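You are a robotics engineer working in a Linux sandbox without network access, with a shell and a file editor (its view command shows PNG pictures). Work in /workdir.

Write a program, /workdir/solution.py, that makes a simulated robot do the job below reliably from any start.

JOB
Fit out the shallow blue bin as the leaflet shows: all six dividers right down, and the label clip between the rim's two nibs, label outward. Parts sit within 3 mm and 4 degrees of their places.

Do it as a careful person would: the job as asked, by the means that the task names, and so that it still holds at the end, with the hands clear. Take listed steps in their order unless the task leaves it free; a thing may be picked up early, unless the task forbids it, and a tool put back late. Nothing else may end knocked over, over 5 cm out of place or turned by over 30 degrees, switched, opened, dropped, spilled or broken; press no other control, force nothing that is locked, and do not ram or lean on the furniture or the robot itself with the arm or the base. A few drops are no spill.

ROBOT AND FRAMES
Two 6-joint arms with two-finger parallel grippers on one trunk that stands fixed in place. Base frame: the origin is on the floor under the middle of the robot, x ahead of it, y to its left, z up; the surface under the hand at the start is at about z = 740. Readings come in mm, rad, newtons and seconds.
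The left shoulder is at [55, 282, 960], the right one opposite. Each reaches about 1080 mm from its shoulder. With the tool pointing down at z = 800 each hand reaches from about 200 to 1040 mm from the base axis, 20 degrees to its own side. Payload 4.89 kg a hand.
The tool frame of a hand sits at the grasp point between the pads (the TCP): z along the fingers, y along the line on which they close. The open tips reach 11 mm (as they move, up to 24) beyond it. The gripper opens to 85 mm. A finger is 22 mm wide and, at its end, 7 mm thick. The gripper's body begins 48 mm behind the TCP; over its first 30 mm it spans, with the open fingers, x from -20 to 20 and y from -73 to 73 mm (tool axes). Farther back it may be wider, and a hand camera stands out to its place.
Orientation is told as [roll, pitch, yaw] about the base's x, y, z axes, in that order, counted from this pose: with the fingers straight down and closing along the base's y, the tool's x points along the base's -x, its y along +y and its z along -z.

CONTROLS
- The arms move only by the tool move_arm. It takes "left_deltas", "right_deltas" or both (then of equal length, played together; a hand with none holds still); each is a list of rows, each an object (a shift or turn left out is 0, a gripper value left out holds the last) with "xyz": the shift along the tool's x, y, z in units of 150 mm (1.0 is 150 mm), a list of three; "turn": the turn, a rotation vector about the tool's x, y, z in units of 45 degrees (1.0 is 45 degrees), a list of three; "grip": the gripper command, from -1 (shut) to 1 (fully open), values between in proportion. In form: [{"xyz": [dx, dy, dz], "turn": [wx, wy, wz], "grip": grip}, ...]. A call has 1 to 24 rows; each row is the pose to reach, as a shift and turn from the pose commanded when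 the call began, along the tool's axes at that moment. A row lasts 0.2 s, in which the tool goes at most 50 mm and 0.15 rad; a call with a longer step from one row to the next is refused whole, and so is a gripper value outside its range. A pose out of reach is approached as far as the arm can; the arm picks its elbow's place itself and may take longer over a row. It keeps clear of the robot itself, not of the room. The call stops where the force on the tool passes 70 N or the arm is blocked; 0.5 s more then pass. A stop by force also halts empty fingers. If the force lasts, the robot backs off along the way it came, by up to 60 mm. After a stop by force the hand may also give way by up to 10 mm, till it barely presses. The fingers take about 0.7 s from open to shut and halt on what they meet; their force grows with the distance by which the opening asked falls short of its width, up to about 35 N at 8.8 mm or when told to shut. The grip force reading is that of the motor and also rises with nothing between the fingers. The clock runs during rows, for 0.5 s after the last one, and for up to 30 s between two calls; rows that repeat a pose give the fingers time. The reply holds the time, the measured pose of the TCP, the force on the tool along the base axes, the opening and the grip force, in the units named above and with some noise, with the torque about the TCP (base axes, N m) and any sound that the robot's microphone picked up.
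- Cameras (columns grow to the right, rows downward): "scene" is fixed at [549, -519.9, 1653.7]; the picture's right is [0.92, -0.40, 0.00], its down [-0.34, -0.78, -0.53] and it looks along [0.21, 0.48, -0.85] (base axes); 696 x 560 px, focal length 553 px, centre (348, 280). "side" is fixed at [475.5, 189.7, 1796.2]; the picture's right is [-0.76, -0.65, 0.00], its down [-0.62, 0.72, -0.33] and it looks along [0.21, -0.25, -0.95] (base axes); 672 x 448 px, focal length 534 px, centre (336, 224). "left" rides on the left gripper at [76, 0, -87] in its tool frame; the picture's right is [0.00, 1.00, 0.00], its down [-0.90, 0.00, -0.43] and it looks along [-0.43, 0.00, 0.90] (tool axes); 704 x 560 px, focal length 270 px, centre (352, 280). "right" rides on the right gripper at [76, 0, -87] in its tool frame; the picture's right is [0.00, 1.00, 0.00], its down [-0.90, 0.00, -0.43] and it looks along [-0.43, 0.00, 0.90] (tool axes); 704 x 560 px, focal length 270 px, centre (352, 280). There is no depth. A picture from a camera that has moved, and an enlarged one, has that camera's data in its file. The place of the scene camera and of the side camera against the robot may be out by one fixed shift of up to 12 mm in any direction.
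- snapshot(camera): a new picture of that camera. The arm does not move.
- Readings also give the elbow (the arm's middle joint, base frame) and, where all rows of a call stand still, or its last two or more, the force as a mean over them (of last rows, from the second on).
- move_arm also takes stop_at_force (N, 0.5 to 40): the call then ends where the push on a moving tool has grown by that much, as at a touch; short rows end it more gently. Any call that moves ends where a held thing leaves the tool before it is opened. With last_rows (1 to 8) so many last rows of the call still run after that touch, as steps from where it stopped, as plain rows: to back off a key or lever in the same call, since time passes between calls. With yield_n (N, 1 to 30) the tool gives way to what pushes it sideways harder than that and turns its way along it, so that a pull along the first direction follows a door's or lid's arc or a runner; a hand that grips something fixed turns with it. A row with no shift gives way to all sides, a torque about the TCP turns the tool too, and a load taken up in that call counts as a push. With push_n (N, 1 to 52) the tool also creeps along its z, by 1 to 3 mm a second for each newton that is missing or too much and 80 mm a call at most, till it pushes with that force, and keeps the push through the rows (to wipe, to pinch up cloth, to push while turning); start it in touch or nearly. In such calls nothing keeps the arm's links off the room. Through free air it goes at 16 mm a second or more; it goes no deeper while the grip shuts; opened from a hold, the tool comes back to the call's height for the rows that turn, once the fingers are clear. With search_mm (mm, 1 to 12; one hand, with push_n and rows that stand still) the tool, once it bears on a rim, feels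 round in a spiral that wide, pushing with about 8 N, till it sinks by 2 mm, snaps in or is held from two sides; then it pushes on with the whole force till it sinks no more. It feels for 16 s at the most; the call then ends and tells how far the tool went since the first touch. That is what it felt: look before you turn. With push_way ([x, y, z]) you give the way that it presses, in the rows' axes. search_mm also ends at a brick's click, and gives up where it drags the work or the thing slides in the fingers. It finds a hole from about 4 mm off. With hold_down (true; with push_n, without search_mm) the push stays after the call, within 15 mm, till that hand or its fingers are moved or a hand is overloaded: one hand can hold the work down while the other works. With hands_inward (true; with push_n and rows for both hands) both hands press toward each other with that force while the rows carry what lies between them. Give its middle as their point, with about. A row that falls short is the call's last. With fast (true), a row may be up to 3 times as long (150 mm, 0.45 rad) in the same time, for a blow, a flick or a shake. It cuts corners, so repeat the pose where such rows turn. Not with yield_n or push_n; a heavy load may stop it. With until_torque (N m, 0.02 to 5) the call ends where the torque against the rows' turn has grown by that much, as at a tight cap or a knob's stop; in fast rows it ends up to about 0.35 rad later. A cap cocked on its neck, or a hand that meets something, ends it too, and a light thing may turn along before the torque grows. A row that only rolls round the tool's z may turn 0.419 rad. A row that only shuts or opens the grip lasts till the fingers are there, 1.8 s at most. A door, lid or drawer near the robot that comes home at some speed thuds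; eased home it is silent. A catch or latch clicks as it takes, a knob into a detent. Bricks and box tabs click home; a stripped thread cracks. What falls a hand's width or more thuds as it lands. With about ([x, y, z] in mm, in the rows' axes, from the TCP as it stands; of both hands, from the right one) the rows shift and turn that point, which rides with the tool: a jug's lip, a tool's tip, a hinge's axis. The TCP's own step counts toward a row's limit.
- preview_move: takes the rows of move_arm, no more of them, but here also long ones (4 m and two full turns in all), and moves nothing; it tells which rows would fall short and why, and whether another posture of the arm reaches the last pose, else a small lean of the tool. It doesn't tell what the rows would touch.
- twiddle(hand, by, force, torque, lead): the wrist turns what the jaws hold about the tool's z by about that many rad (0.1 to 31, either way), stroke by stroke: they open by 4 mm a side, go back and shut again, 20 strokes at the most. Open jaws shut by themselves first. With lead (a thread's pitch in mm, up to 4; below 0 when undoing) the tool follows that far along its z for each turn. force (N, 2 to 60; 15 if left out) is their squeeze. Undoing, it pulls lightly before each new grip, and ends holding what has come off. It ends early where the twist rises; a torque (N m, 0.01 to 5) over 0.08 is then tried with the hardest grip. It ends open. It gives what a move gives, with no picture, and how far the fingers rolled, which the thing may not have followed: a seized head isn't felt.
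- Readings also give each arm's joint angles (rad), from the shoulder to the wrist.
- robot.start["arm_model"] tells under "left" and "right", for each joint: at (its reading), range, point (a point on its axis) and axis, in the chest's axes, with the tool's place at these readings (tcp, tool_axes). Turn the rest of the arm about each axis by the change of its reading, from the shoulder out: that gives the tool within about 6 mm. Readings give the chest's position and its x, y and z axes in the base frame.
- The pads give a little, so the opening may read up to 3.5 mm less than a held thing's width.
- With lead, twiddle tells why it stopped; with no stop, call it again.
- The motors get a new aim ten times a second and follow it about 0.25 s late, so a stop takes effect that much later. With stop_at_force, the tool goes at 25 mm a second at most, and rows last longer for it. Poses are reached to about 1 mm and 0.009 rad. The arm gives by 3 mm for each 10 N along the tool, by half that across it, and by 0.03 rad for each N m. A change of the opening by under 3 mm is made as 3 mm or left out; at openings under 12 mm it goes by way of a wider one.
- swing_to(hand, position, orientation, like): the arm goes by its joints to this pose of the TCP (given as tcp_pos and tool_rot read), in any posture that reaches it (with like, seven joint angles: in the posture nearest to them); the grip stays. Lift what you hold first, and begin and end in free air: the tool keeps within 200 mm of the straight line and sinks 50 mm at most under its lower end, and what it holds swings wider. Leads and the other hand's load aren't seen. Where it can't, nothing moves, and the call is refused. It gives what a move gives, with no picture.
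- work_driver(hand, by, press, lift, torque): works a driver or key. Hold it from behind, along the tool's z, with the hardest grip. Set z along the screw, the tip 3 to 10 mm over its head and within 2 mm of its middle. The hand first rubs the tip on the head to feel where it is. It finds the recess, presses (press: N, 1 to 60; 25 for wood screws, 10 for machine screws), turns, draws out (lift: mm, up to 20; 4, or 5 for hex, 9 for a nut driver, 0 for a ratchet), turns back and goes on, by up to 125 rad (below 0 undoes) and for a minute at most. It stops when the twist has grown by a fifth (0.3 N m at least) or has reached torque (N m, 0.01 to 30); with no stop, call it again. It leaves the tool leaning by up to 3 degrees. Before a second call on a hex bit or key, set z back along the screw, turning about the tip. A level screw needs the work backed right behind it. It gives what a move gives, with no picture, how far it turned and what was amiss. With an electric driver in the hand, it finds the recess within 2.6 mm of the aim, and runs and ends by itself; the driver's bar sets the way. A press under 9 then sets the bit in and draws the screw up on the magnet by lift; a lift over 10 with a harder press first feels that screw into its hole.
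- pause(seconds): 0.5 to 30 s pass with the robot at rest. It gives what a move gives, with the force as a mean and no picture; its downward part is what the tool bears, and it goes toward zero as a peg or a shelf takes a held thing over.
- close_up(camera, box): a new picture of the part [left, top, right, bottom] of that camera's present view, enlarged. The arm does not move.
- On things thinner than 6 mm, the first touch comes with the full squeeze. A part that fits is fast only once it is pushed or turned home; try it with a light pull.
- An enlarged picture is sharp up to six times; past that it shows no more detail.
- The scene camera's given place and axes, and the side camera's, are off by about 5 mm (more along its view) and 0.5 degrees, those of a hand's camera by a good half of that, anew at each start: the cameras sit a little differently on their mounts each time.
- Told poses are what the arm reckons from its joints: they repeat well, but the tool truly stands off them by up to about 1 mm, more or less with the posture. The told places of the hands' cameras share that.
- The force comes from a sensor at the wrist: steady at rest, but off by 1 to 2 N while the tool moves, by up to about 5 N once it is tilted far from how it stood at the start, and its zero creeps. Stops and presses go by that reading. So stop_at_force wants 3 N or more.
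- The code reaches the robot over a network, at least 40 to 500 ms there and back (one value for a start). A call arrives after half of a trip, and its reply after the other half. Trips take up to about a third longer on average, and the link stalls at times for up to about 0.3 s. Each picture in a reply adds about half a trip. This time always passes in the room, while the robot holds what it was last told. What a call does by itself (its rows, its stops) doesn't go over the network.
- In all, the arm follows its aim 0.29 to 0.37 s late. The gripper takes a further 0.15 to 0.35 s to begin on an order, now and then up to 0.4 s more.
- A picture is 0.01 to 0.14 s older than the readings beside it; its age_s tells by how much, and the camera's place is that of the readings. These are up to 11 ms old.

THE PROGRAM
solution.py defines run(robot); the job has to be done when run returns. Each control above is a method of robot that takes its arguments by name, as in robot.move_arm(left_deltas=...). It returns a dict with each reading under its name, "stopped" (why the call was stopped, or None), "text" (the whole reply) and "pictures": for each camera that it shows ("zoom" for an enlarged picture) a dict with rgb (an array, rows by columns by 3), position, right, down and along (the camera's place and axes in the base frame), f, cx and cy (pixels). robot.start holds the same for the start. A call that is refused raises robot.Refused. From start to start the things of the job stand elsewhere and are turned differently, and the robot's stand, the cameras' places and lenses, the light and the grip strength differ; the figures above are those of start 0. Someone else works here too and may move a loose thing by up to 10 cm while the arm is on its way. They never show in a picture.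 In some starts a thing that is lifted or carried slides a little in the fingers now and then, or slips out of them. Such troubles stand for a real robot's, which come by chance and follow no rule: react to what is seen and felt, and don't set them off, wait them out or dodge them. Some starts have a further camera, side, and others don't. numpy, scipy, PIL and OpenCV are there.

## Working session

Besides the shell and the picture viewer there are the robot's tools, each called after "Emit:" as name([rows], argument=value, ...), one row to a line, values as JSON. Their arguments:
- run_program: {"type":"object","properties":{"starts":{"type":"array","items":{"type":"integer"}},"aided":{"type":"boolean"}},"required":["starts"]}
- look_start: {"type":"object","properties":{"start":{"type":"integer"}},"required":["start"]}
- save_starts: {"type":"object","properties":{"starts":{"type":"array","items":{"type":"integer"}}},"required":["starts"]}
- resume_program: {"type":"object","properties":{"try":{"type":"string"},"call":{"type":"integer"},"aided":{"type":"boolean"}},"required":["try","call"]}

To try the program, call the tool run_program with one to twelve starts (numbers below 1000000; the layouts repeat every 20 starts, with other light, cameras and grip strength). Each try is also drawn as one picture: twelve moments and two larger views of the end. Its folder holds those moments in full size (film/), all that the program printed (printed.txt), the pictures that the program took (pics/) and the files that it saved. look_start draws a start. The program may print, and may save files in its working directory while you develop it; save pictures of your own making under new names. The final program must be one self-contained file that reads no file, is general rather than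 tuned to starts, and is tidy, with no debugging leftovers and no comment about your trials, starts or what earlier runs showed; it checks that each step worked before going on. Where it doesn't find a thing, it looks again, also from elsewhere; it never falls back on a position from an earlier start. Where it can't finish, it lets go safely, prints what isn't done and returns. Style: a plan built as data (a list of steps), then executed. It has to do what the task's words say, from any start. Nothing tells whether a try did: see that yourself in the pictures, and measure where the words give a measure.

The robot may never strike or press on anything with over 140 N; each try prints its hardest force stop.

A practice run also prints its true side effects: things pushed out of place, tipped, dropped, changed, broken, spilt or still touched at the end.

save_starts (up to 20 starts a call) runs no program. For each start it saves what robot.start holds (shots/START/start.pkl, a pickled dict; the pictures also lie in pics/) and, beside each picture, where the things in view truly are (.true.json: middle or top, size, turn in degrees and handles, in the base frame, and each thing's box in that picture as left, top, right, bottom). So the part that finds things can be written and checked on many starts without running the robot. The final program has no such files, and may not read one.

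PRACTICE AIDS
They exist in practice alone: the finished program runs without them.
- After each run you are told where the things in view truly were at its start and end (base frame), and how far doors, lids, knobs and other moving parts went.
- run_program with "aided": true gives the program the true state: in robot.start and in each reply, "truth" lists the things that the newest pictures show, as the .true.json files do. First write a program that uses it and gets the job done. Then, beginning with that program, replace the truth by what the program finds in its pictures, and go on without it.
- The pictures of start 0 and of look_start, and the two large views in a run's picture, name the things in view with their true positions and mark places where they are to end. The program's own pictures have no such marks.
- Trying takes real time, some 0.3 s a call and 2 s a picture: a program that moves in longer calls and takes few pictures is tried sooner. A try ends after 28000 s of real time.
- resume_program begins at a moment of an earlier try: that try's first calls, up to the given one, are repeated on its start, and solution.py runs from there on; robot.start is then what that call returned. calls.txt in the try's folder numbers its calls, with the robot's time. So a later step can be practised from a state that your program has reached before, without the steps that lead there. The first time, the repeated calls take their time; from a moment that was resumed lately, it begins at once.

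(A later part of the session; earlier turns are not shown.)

View /workdir/view/scenes0.png

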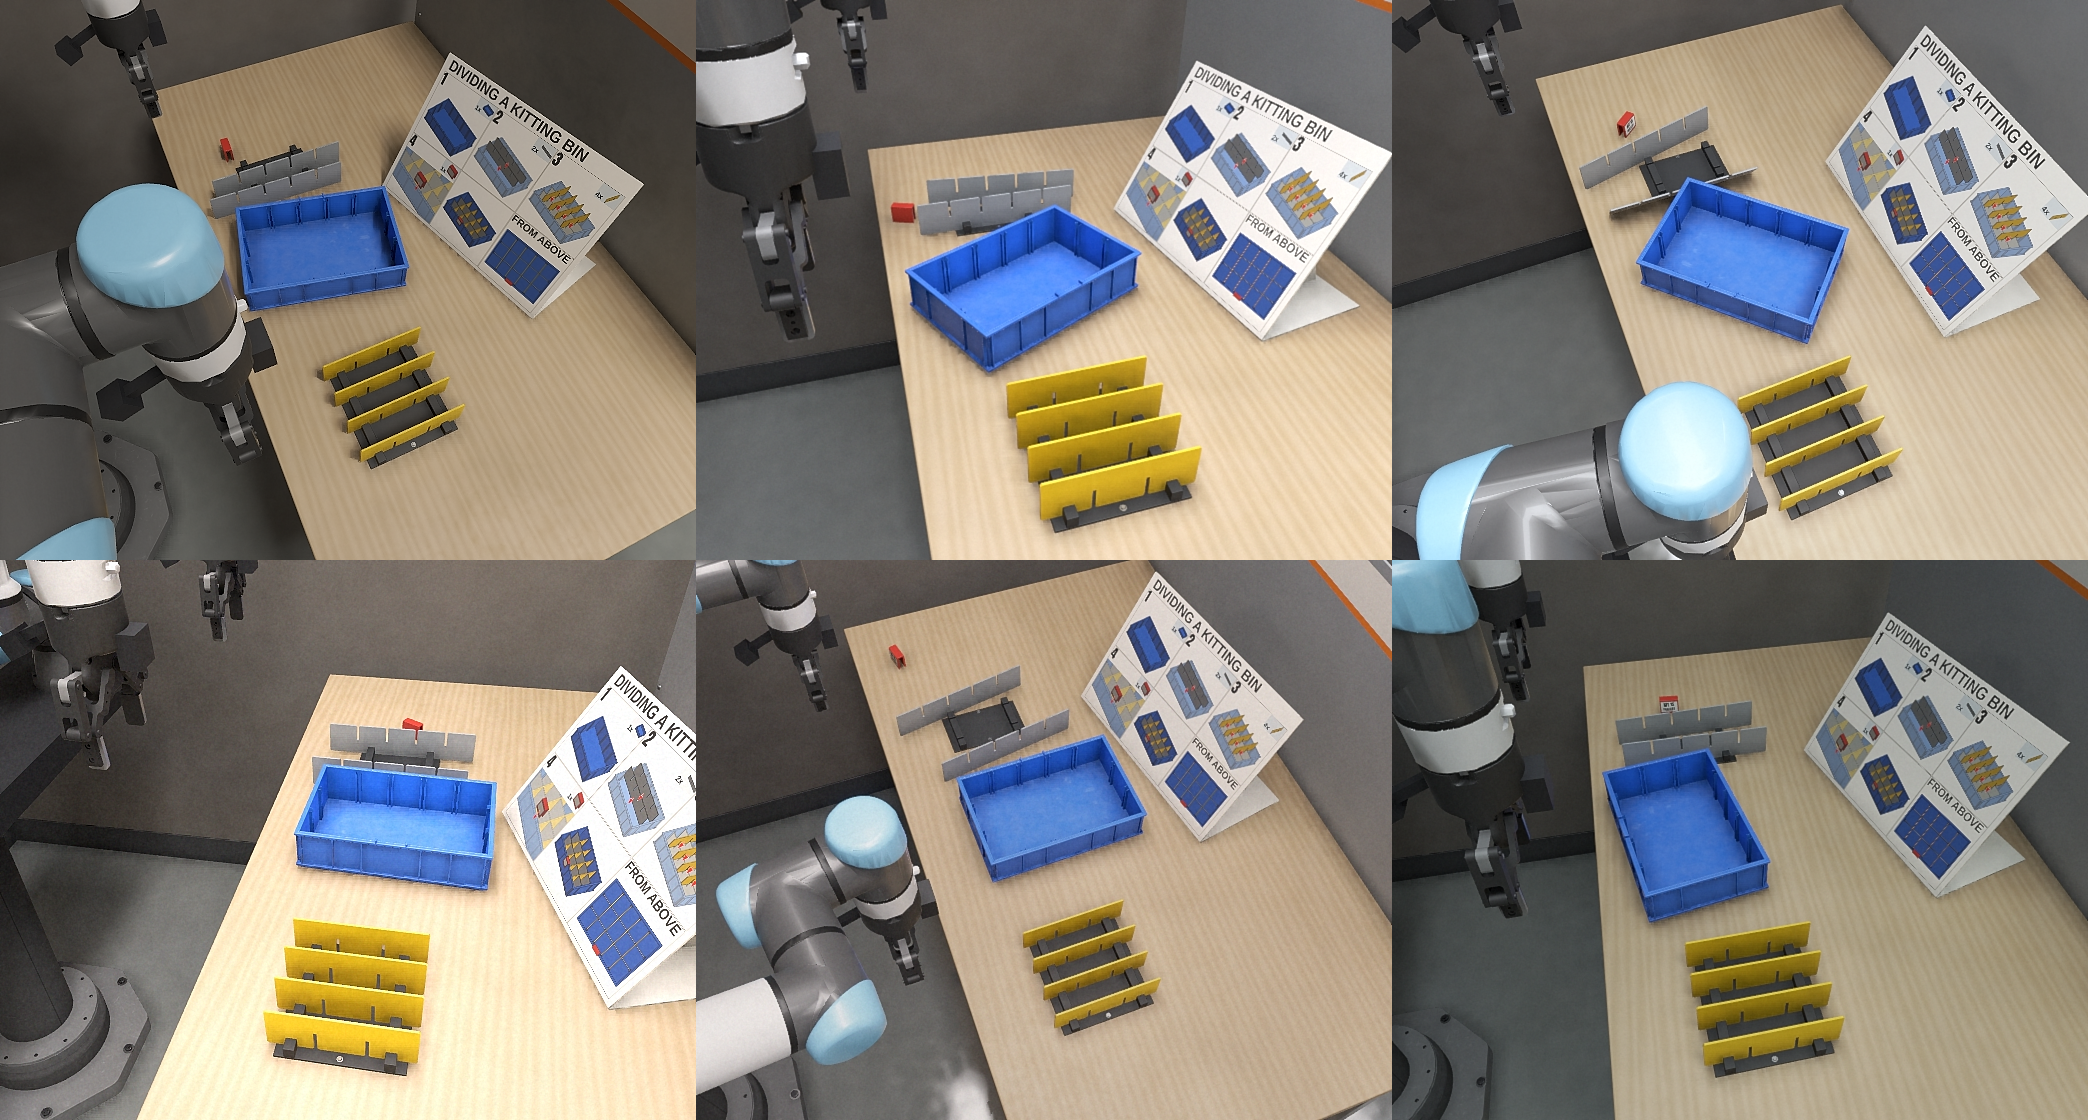

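View /workdir/view/scenes1.png

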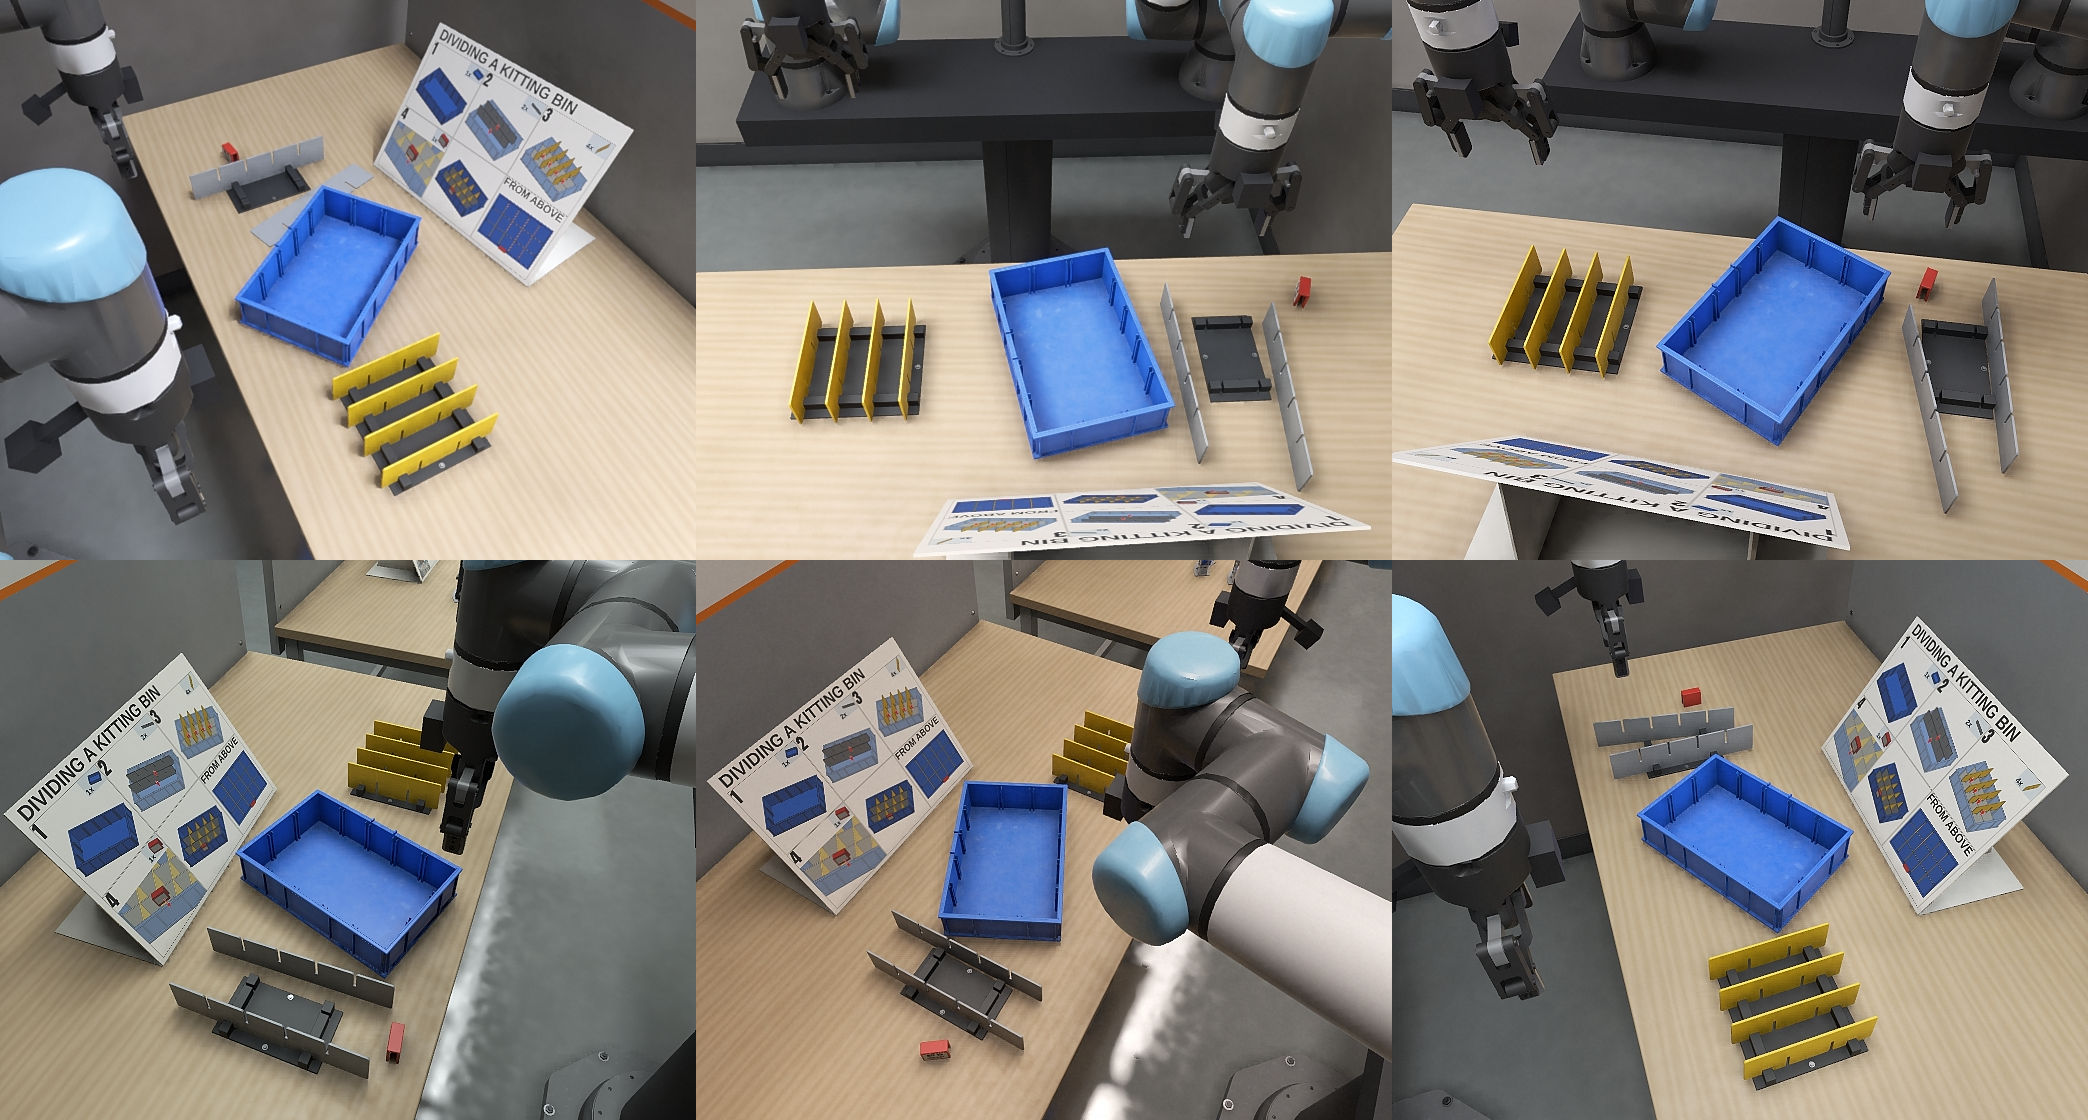

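View /workdir/view/scenes2.png

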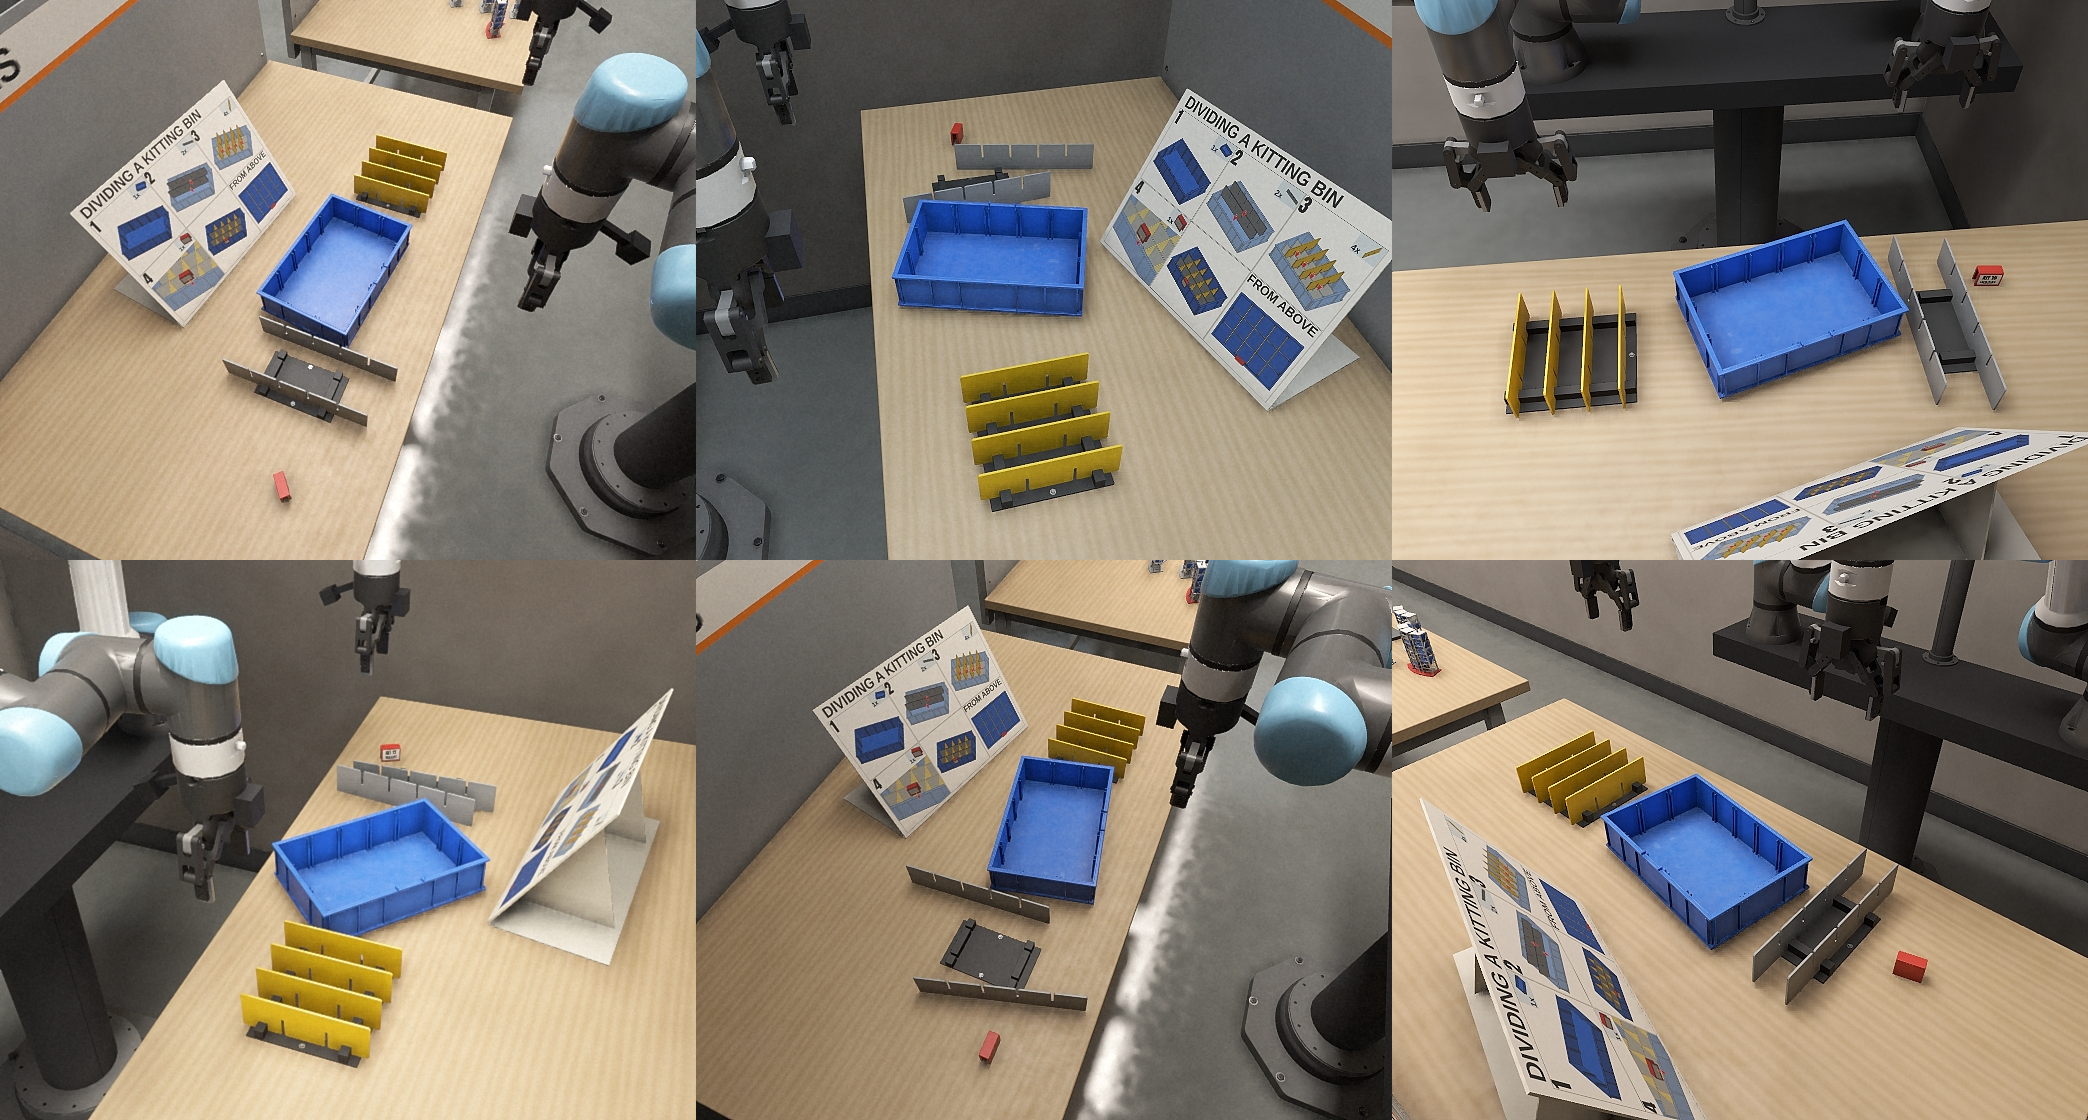

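Emit:
look_start(start=26)

```text
t: 0.0
left_tcp_pos: [624.5, 237.8, 993.3]
left_tool_rot: [0.0, 0.0, 0.002]
left_wrist_force: [0.0, 0.0, 0.0]
left_wrist_torque: [0.0, 0.0, 0.0]
left_opening: 85.0
left_finger_force: 0.1
left_joint angles: [0.084, 0.262, 0.0, 1.662, 1.922, 1.571, 0.086]
left_elbow: [169.1, 404.0, 1370.9]
right_tcp_pos: [700.7, -362.9, 1037.9]
right_tool_rot: [-0.002, -0.002, 0.0]
right_wrist_force: [0.0, 0.0, 0.0]
right_wrist_torque: [0.0, 0.0, 0.0]
right_opening: 85.0
right_finger_force: 0.0
right_joint angles: [-0.12, 0.349, 0.0, 1.426, 1.777, 1.573, -0.12]
right_elbow: [205.1, -430.9, 1359.0]
chest position: [-0.0, -0.0, 959.9]
chest axes: [[1.0, -0.0002, 0.0], [0.0002, 1.0, 0.0], [0.0, 0.0, 1.0]]
pictures: runs/002_start26/pics/000_scene.png, runs/002_start26/pics/000_right.png, runs/002_start26/pics/000_left.png, runs/002_start26/pics/000_side.png
```

View /workdir/runs/002_start26/pics/000_scene.png

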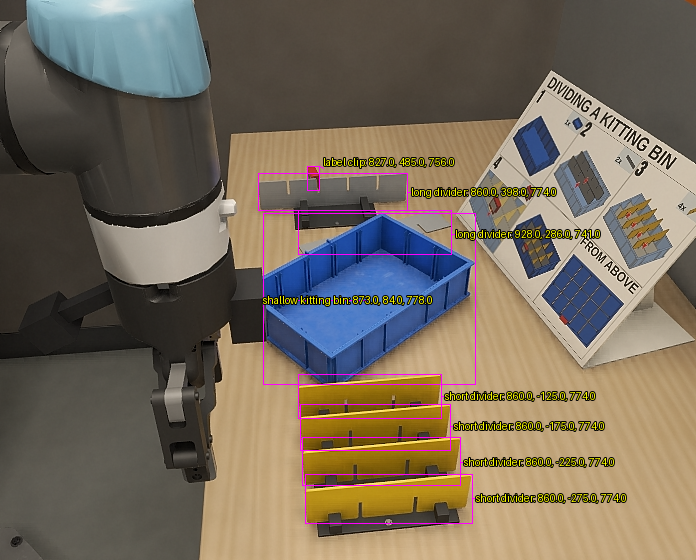

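View /workdir/runs/002_start26/pics/000_left.png

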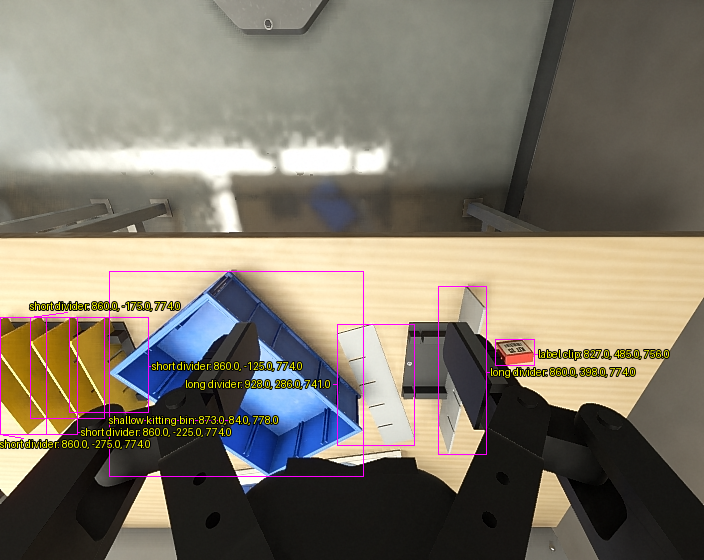

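Emit:
save_starts(starts=[20,21,22,23,24,25,26,27,28,29,30,31,32,33,34,35,36,37,38,39])

```text
shots/20: start.pkl, pics/000_scene.true.json, pics/000_right.true.json, pics/000_left.true.json, pics/000_side.true.json
shots/21: start.pkl, pics/000_scene.true.json, pics/000_right.true.json, pics/000_left.true.json, pics/000_side.true.json
shots/22: start.pkl, pics/000_scene.true.json, pics/000_right.true.json, pics/000_left.true.json, pics/000_side.true.json
shots/23: start.pkl, pics/000_scene.true.json, pics/000_right.true.json, pics/000_left.true.json, pics/000_side.true.json
shots/24: start.pkl, pics/000_scene.true.json, pics/000_right.true.json, pics/000_left.true.json, pics/000_side.true.json
shots/25: start.pkl, pics/000_scene.true.json, pics/000_right.true.json, pics/000_left.true.json, pics/000_side.true.json
shots/26: start.pkl, pics/000_scene.true.json, pics/000_right.true.json, pics/000_left.true.json, pics/000_side.true.json
shots/27: start.pkl, pics/000_scene.true.json, pics/000_right.true.json, pics/000_left.true.json, pics/000_side.true.json
shots/28: start.pkl, pics/000_scene.true.json, pics/000_right.true.json, pics/000_left.true.json, pics/000_side.true.json
shots/29: start.pkl, pics/000_scene.true.json, pics/000_right.true.json, pics/000_left.true.json, pics/000_side.true.json
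shots/30: start.pkl, pics/000_scene.true.json, pics/000_right.true.json, pics/000_left.true.json, pics/000_side.true.json
shots/31: start.pkl, pics/000_scene.true.json, pics/000_right.true.json, pics/000_left.true.json, pics/000_side.true.json
shots/32: start.pkl, pics/000_scene.true.json, pics/000_right.true.json, pics/000_left.true.json, pics/000_side.true.json
shots/33: start.pkl, pics/000_scene.true.json, pics/000_right.true.json, pics/000_left.true.json, pics/000_side.true.json
shots/34: start.pkl, pics/000_scene.true.json, pics/000_right.true.json, pics/000_left.true.json, pics/000_side.true.json
shots/35: start.pkl, pics/000_scene.true.json, pics/000_right.true.json, pics/000_left.true.json, pics/000_side.true.json
shots/36: start.pkl, pics/000_scene.true.json, pics/000_right.true.json, pics/000_left.true.json, pics/000_side.true.json
shots/37: start.pkl, pics/000_scene.true.json, pics/000_right.true.json, pics/000_left.true.json, pics/000_side.true.json
shots/38: start.pkl, pics/000_scene.true.json, pics/000_right.true.json, pics/000_left.true.json, pics/000_side.true.json
shots/39: start.pkl, pics/000_scene.true.json, pics/000_right.true.json, pics/000_left.true.json, pics/000_side.true.json
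```

```bash
cd /workdir; mkdir -p dev; cat > dev/base.py <<'E'
import numpy as np, cv2, pickle, time
from scipy.spatial.transform import Rotation as Rot
R0=np.diag([-1.,1.,-1.])
def rot_of(rpy): return Rot.from_euler('xyz',rpy).as_matrix()@R0
def down(yaw): return rot_of([0,0,yaw])
class Arm:
    def __init__(s,robot,side):
        s.robot=robot; s.side=side; s.last=robot.start
        s.p=np.array(robot.start[side+'_tcp_pos'],float); s.R=rot_of(robot.start[side+'_tool_rot'])
    def rows(s,p,R,step=45,grip=None):
        d=s.R.T@(np.array(p,float)-s.p); w=Rot.from_matrix(s.R.T@R).as_rotvec()
        n=int(max(1,np.ceil(np.linalg.norm(d)/step),np.ceil(np.linalg.norm(w)/0.14)))
        return d,w,n
    def go(s,p,R=None,step=45,grip=None,hold=0,**kw):
        R=s.R if R is None else R
        while True:
            d,w,n=s.rows(p,R,step)
            m=min(n,24-hold)
            rows=[{'xyz':list(d*k/n/150),'turn':list(w*k/n/(np.pi/4))} for k in range(1,m+1)]
            rows+= [dict(rows[-1]) for _ in range(hold)]
            if grip is not None:
                for r in rows: r['grip']=grip
            r=s.robot.move_arm(**{s.side+'_deltas':rows},**kw)
            s.last=r
            s.p=s.p+s.R@(d*m/n); s.R=s.R@Rot.from_rotvec(w*m/n).as_matrix()
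            if r['stopped']:
                s.p=np.array(r[s.side+'_tcp_pos'],float); s.R=rot_of(r[s.side+'_tool_rot'])
                return r
            if m==n: return r
E
cat dev/base.py > solution.py; cat >> solution.py <<'E'
def run(robot):
    print([a for a in dir(robot) if not a.startswith('_')])
    t=time.time()
    r=robot.close_up(camera='scene',box=[380,50,650,320]); print(r['text'],time.time()-t)
    r=robot.close_up(camera='scene',box=[385,150,500,255])
    r=robot.close_up(camera='scene',box=[470,200,590,315])
    r=robot.close_up(camera='scene',box=[470,115,620,250])
    L=Arm(robot,'left'); Rr=Arm(robot,'right')
    r=L.go([760,69,920]); print(r['text'],list(r['pictures']),time.time()-t)
    print({k:v for k,v in r.items() if k not in('pictures','text')})
    r=robot.snapshot(camera='left'); print(r['text'],list(r['pictures']),time.time()-t)
    r=robot.close_up(camera='left',box=[200,50,500,350]); print(r['text'],list(r['pictures']),time.time()-t)
    print({k:(v if k!='rgb' else v.shape) for k,v in r['pictures']['zoom'].items()})
    r=L.go([680,415,900]); 
    r=L.go([660,415,820]); print(r['text'],list(r['pictures']),time.time()-t)
    r=robot.snapshot(camera='left')
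    r=robot.close_up(camera='left',box=[292,230,412,330])
E
```

```text
(no output)
```

Emit:
run_program(starts=[0], aided=true)

```text
start 0: the program ran to its end; ended at 10 s after 11 calls; force stops 0; side effects: none; picture: runs/004_start0/film.png
truly, at the start (base frame, mm): shallow kitting bin middle [764.0, 69.0, 778.0], turned 167.0 degrees; long divider middle [742.0, 244.0, 770.0], turned -2.0 degrees; long divider middle [760.0, 292.0, 774.0], turned 0.0 degrees; short divider middle [760.0, -175.0, 774.0], turned 0.0 degrees; short divider middle [760.0, -225.0, 774.0], turned 0.0 degrees; short divider middle [760.0, -275.0, 774.0], turned 0.0 degrees; short divider middle [760.0, -325.0, 774.0], turned 0.0 degrees; label clip middle [681.0, 415.0, 756.0], turned 86.0 degrees
truly, at the end (base frame, mm): shallow kitting bin middle [764.0, 69.0, 778.0], turned 167.0 degrees; long divider middle [742.0, 244.0, 770.0], turned -2.0 degrees; long divider middle [760.0, 292.0, 774.0], turned 0.0 degrees; short divider middle [760.0, -175.0, 774.0], turned 0.0 degrees; short divider middle [760.0, -225.0, 774.0], turned 0.0 degrees; short divider middle [760.0, -275.0, 774.0], turned 0.0 degrees; short divider middle [760.0, -325.0, 774.0], turned 0.0 degrees; label clip middle [681.0, 415.0, 756.0], turned 86.0 degrees
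01, 1.0, 0.0], [-0.0001, 0.0, 1.0]], 'truth': [{'name': 'shallow kitting bin', 'centre': [764.0, 69.0, 778.0], 'size': [300.0, 200.0, 77.0], 'yaw': 167.0, 'tilt': 0, 'foot_top_z': [740.0, 817.0]}, {'name': 'long divider', 'centre': [742.0, 244.0, 770.0], 'size': [282.0, 3.0, 60.0], 'yaw': -2.0, 'tilt': 0, 'foot_top_z': [740.0, 800.0]}, {'name': 'long divider', 'centre': [760.0, 292.0, 774.0], 'size': [282.0, 3.0, 60.0], 'yaw': 0.0, 'tilt': 0, 'foot_top_z': [744.0, 804.0]}, {'name': 'short divider', 'centre': [760.0, -175.0, 774.0], 'size': [182.0, 3.0, 60.0], 'yaw': 0.0, 'tilt': 0, 'foot_top_z': [744.0, 804.0]}, {'name': 'short divider', 'centre': [760.0, -225.0, 774.0], 'size': [182.0, 3.0, 60.0], 'yaw': 0.0, 'tilt': 0, 'foot_top_z': [744.0, 804.0]}, {'name': 'short divider', 'centre': [760.0, -275.0, 774.0], 'size': [182.0, 3.0, 60.0], 'yaw': 0.0, 'tilt': 0, 'foot_top_z': [744.0, 804.0]}, {'name': 'short divider', 'centre': [760.0, -325.0, 774.0], 'size': [182.0, 3.0, 60.0], 'yaw': 0.0, 'tilt': 0, 'foot_top_z': [744.0, 804.0]}, {'name': 'label clip', 'centre': [681.0, 415.0, 756.0], 'size': [40.0, 17.0, 33.0], 'yaw': 86.0, 'tilt': 0, 'foot_top_z': [740.0, 773.0]}, {'name': 'leaflet', 'centre': [1104.0, 9.0, 873.0], 'size': [420.0, 193.0, 265.0], 'yaw': -74.0, 'tilt': 0, 'foot_top_z': [740.0, 1005.0]}]}
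taken ['left'] 10.054113149642944
1.87 times; it has an f, cx and cy of its own ['zoom'] 11.615288019180298
{'position': array([ 683. ,   69.5, 1006.8]), 'right': array([ 1.e-04,  1.e+00, -7.e-04]), 'down': array([9.026e-01, 2.000e-04, 4.305e-01]), 'along': array([ 4.305e-01, -7.000e-04, -9.026e-01]), 'f': 504.6, 'cx': 355.7, 'cy': 429.3, 'age_s': 0.028, 'rgb': (560, 704, 3)}
t: 9.1
left_tcp_pos: [659.9, 415.0, 820.1]
left_tool_rot: [0.0, 0.0, 0.002]
left_wrist_force: [-0.1, -0.3, 0.3]
left_wrist_torque: [0.07, -0.04, 0.0]
left_opening: 85.3
left_finger_force: 0.0
left_joint angles: [-0.216, 0.496, 0.0, 1.841, 2.337, 1.571, -0.216]
left_elbow: [258.8, 457.1, 1334.0]
right_tcp_pos: [530.3, -296.9, 1101.8]
right_tool_rot: [0.0, 0.0, 0.0]
right_wrist_force: [-0.1, 0.1, -0.1]
right_wrist_torque: [0.01, -0.02, 0.01]
right_opening: 85.3
right_finger_force: 0.1
right_joint angles: [-0.023, -0.052, 0.0, 1.728, 1.674, 1.571, -0.023]
right_elbow: [37.9, -412.0, 1384.1]
left joints allow a turn about the tool's z of: [2.793, -3.142]
chest position: [-0.1, -0.2, 959.9]
chest axes: [[1.0, 0.0, 0.0001], [0.0, 1.0, 0.0001], [-0.0001, -0.0001, 1.0]] [] 15.640168190002441
```

```bash
cd /workdir/runs/004_start0; ls . pics film; cat calls.txt; head -c 2500 printed.txt; cd /workdir; cat > dev/mont.py <<'E'
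import sys
from PIL import Image
out=sys.argv[1]; cols=int(sys.argv[2]); fs=sys.argv[3:]
ims=[Image.open(f).convert('RGB') for f in fs]
w=max(i.width for i in ims);h=max(i.height for i in ims)
W=Image.new('RGB',(w*cols,h*((len(ims)+cols-1)//cols)))
for k,i in enumerate(ims): W.paste(i,(w*(k%cols),h*(k//cols)))
W.save(out)
E
```

```text
.:
calls.txt
film
film.png
pics
printed.txt
solution.py

film:
00_0s.png
01_0s.png
02_0s.png
03_5s.png
04_5s.png
05_5s.png
06_5s.png
07_5s.png
08_5s.png
09_10s.png
10_10s.png
11_10s.png

pics:
000_left.json
000_left.png
000_right.json
000_right.png
000_scene.json
000_scene.png
000_side.json
000_side.png
001_zoom.json
001_zoom.png
002_zoom.json
002_zoom.png
003_zoom.json
003_zoom.png
004_zoom.json
004_zoom.png
006_left.json
006_left.png
007_zoom.json
007_zoom.png
011_left.json
011_left.png
012_zoom.json
012_zoom.png
1 0.2 s close_up
2 0.7 s close_up
3 1.1 s close_up
4 1.5 s close_up
5 4.1 s move_arm
6 4.4 s snapshot
7 5.0 s close_up
8 7.7 s move_arm
9 9.1 s move_arm
10 9.4 s snapshot
11 9.8 s close_up
['Refused', 'start']
2.07 times; it has an f, cx and cy of its own 1.7213525772094727
t: 4.1
left_tcp_pos: [759.5, 68.2, 919.7]
left_tool_rot: [0.002, 0.002, 0.002]
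left_wrist_force: [-0.5, -0.4, 0.1]
left_wrist_torque: [0.04, -0.08, 0.01]
left_opening: 85.3
left_finger_force: 0.2
left_joint angles: [0.295, 0.764, 0.0, 1.077, 1.84, 1.573, 0.295]
left_elbow: [340.0, 328.0, 1267.0]
right_tcp_pos: [530.4, -296.6, 1101.8]
right_tool_rot: [0.0, 0.0, 0.0]
right_wrist_force: [0.0, 0.2, -0.1]
right_wrist_torque: [-0.02, 0.0, 0.0]
right_opening: 85.3
right_finger_force: 0.0
right_joint angles: [-0.023, -0.052, 0.0, 1.726, 1.674, 1.571, -0.023]
right_elbow: [38.1, -413.0, 1383.9]
left joints allow a turn about the tool's z of: [3.316, -2.618]
chest position: [-0.1, -0.1, 959.9]
chest axes: [[1.0, -0.0001, 0.0001], [0.0001, 1.0, 0.0], [-0.0001, 0.0, 1.0]] [] 8.549325227737427
{'stopped': None, 't': 4.1, 'left_tcp_pos': [759.5, 68.2, 919.7], 'left_tool_rot': [0.002, 0.002, 0.002], 'left_wrist_force': [-0.5, -0.4, 0.1], 'left_wrist_torque': [0.04, -0.08, 0.01], 'left_opening': 85.3, 'left_finger_force': 0.2, 'left_joint angles': [0.295, 0.764, 0.0, 1.077, 1.84, 1.573, 0.295], 'left_elbow': [340.0, 328.0, 1267.0], 'right_tcp_pos': [530.4, -296.6, 1101.8], 'right_tool_rot': [0.0, 0.0, 0.0], 'right_wrist_force': [0.0, 0.2, -0.1], 'right_wrist_torque': [-0.02, 0.0, 0.0], 'right_opening': 85.3, 'right_finger_force': 0.0, 'right_joint angles': [-0.023, -0.052, 0.0, 1.726, 1.674, 1.571, -0.023], 'right_elbow': [38.1, -413.0, 1383.9], "left joints allow a turn about the tool's z of": [3.316, -2.618], 'chest position': [-0.1, -0.1, 959.9], 'chest axes': [[1.0, -0.0001, 0.0001], [0.0001, 1.0, 0.0], [-0.0001, 0.0, 1.0]], 'truth': [{'name': 'shallow kitting bin', 'centre': [764.0, 69.0, 778.0], 'size': [300.0, 200.0, 77.0], 'yaw': 167.0, 'tilt': 0, 'foot_top_z': [740.0, 817.0]}, {'name': 'long divider', 'centre': [742.0, 244.0, 770.0], 'size': [282.0, 3.0,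 60.0], 'yaw': -2.0, 'tilt': 0, 'foot_top_z': [740.0, 800.0]}, {'name': 'long divider', 'centre': [760.0, 292.0, 774.0], 'size': [282.0, 3.0, 60.0], 'yaw': 0.0, 'tilt': 0, 'foot_top_z': [744.0, 804.0]}, {'name': 'short divider', 'centre': [760.0, -175.0, 774.0], 'size': [182.0, 3.0, 60.0], 'yaw': 0.0, 'tilt': 0, 'foot_top_z': [744.0, 804.0]}, {'name': 'short divider', 'centre': [760.0, -225.0, 774.0], 'size': [182.0, 3.0, 60.0], 'yaw': 0.0, 'tilt': 0, 'foot_top_z': [744.0, 804.0]}, {'name': 'short divider', 'centre': [760.0, -275
```

View /workdir/runs/004_start0/film.png

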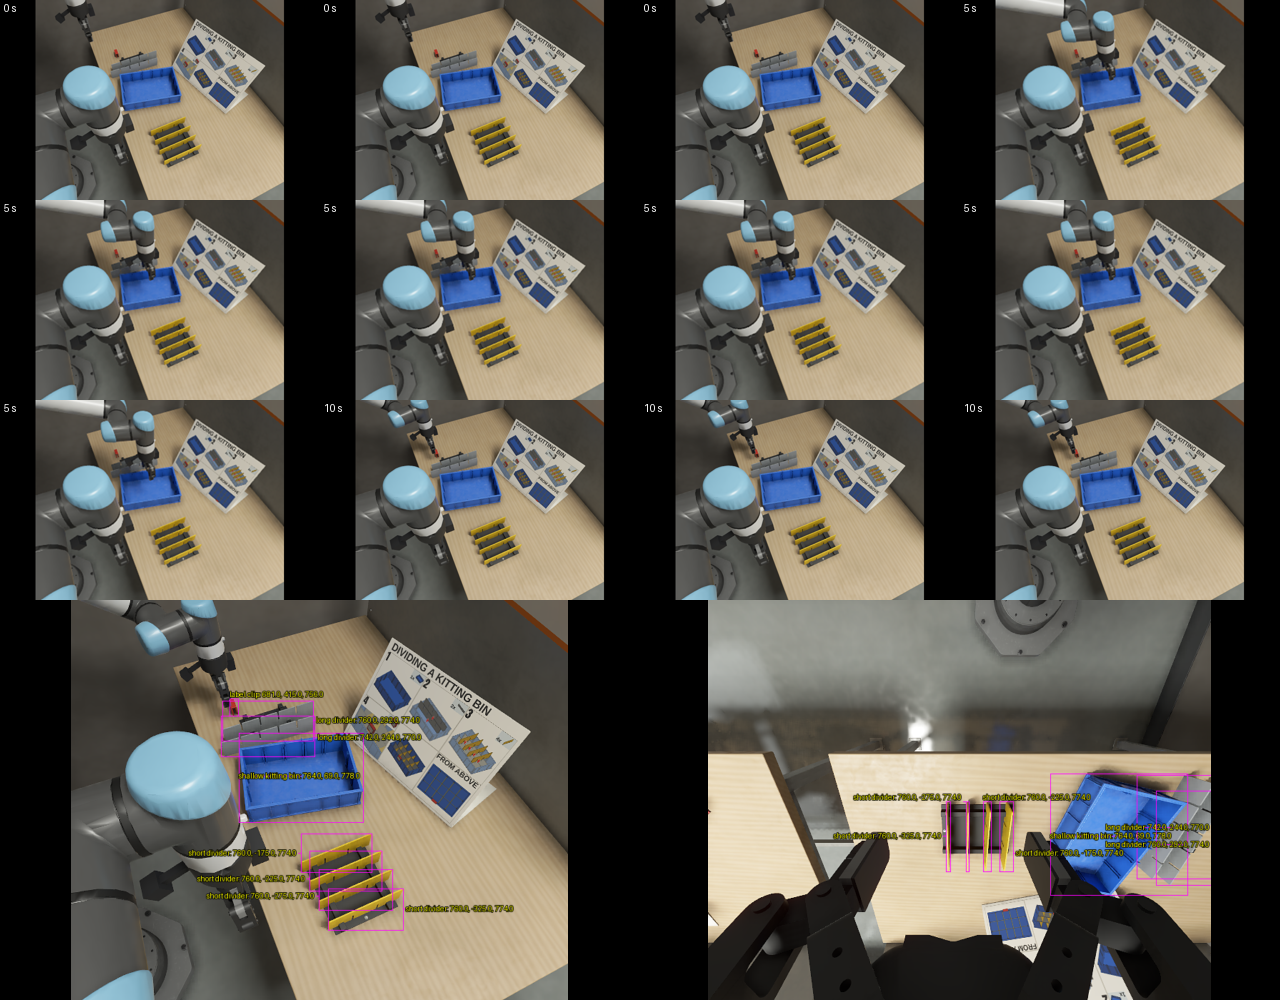

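```bash
cd /workdir; P=runs/004_start0/pics; python3 dev/mont.py view/a.png 2 $P/00[1-4]_zoom.png;  python3 dev/mont.py view/b.png 2 $P/006_left.png $P/007_zoom.png $P/011_left.png $P/012_zoom.png
```

```text
(no output)
```

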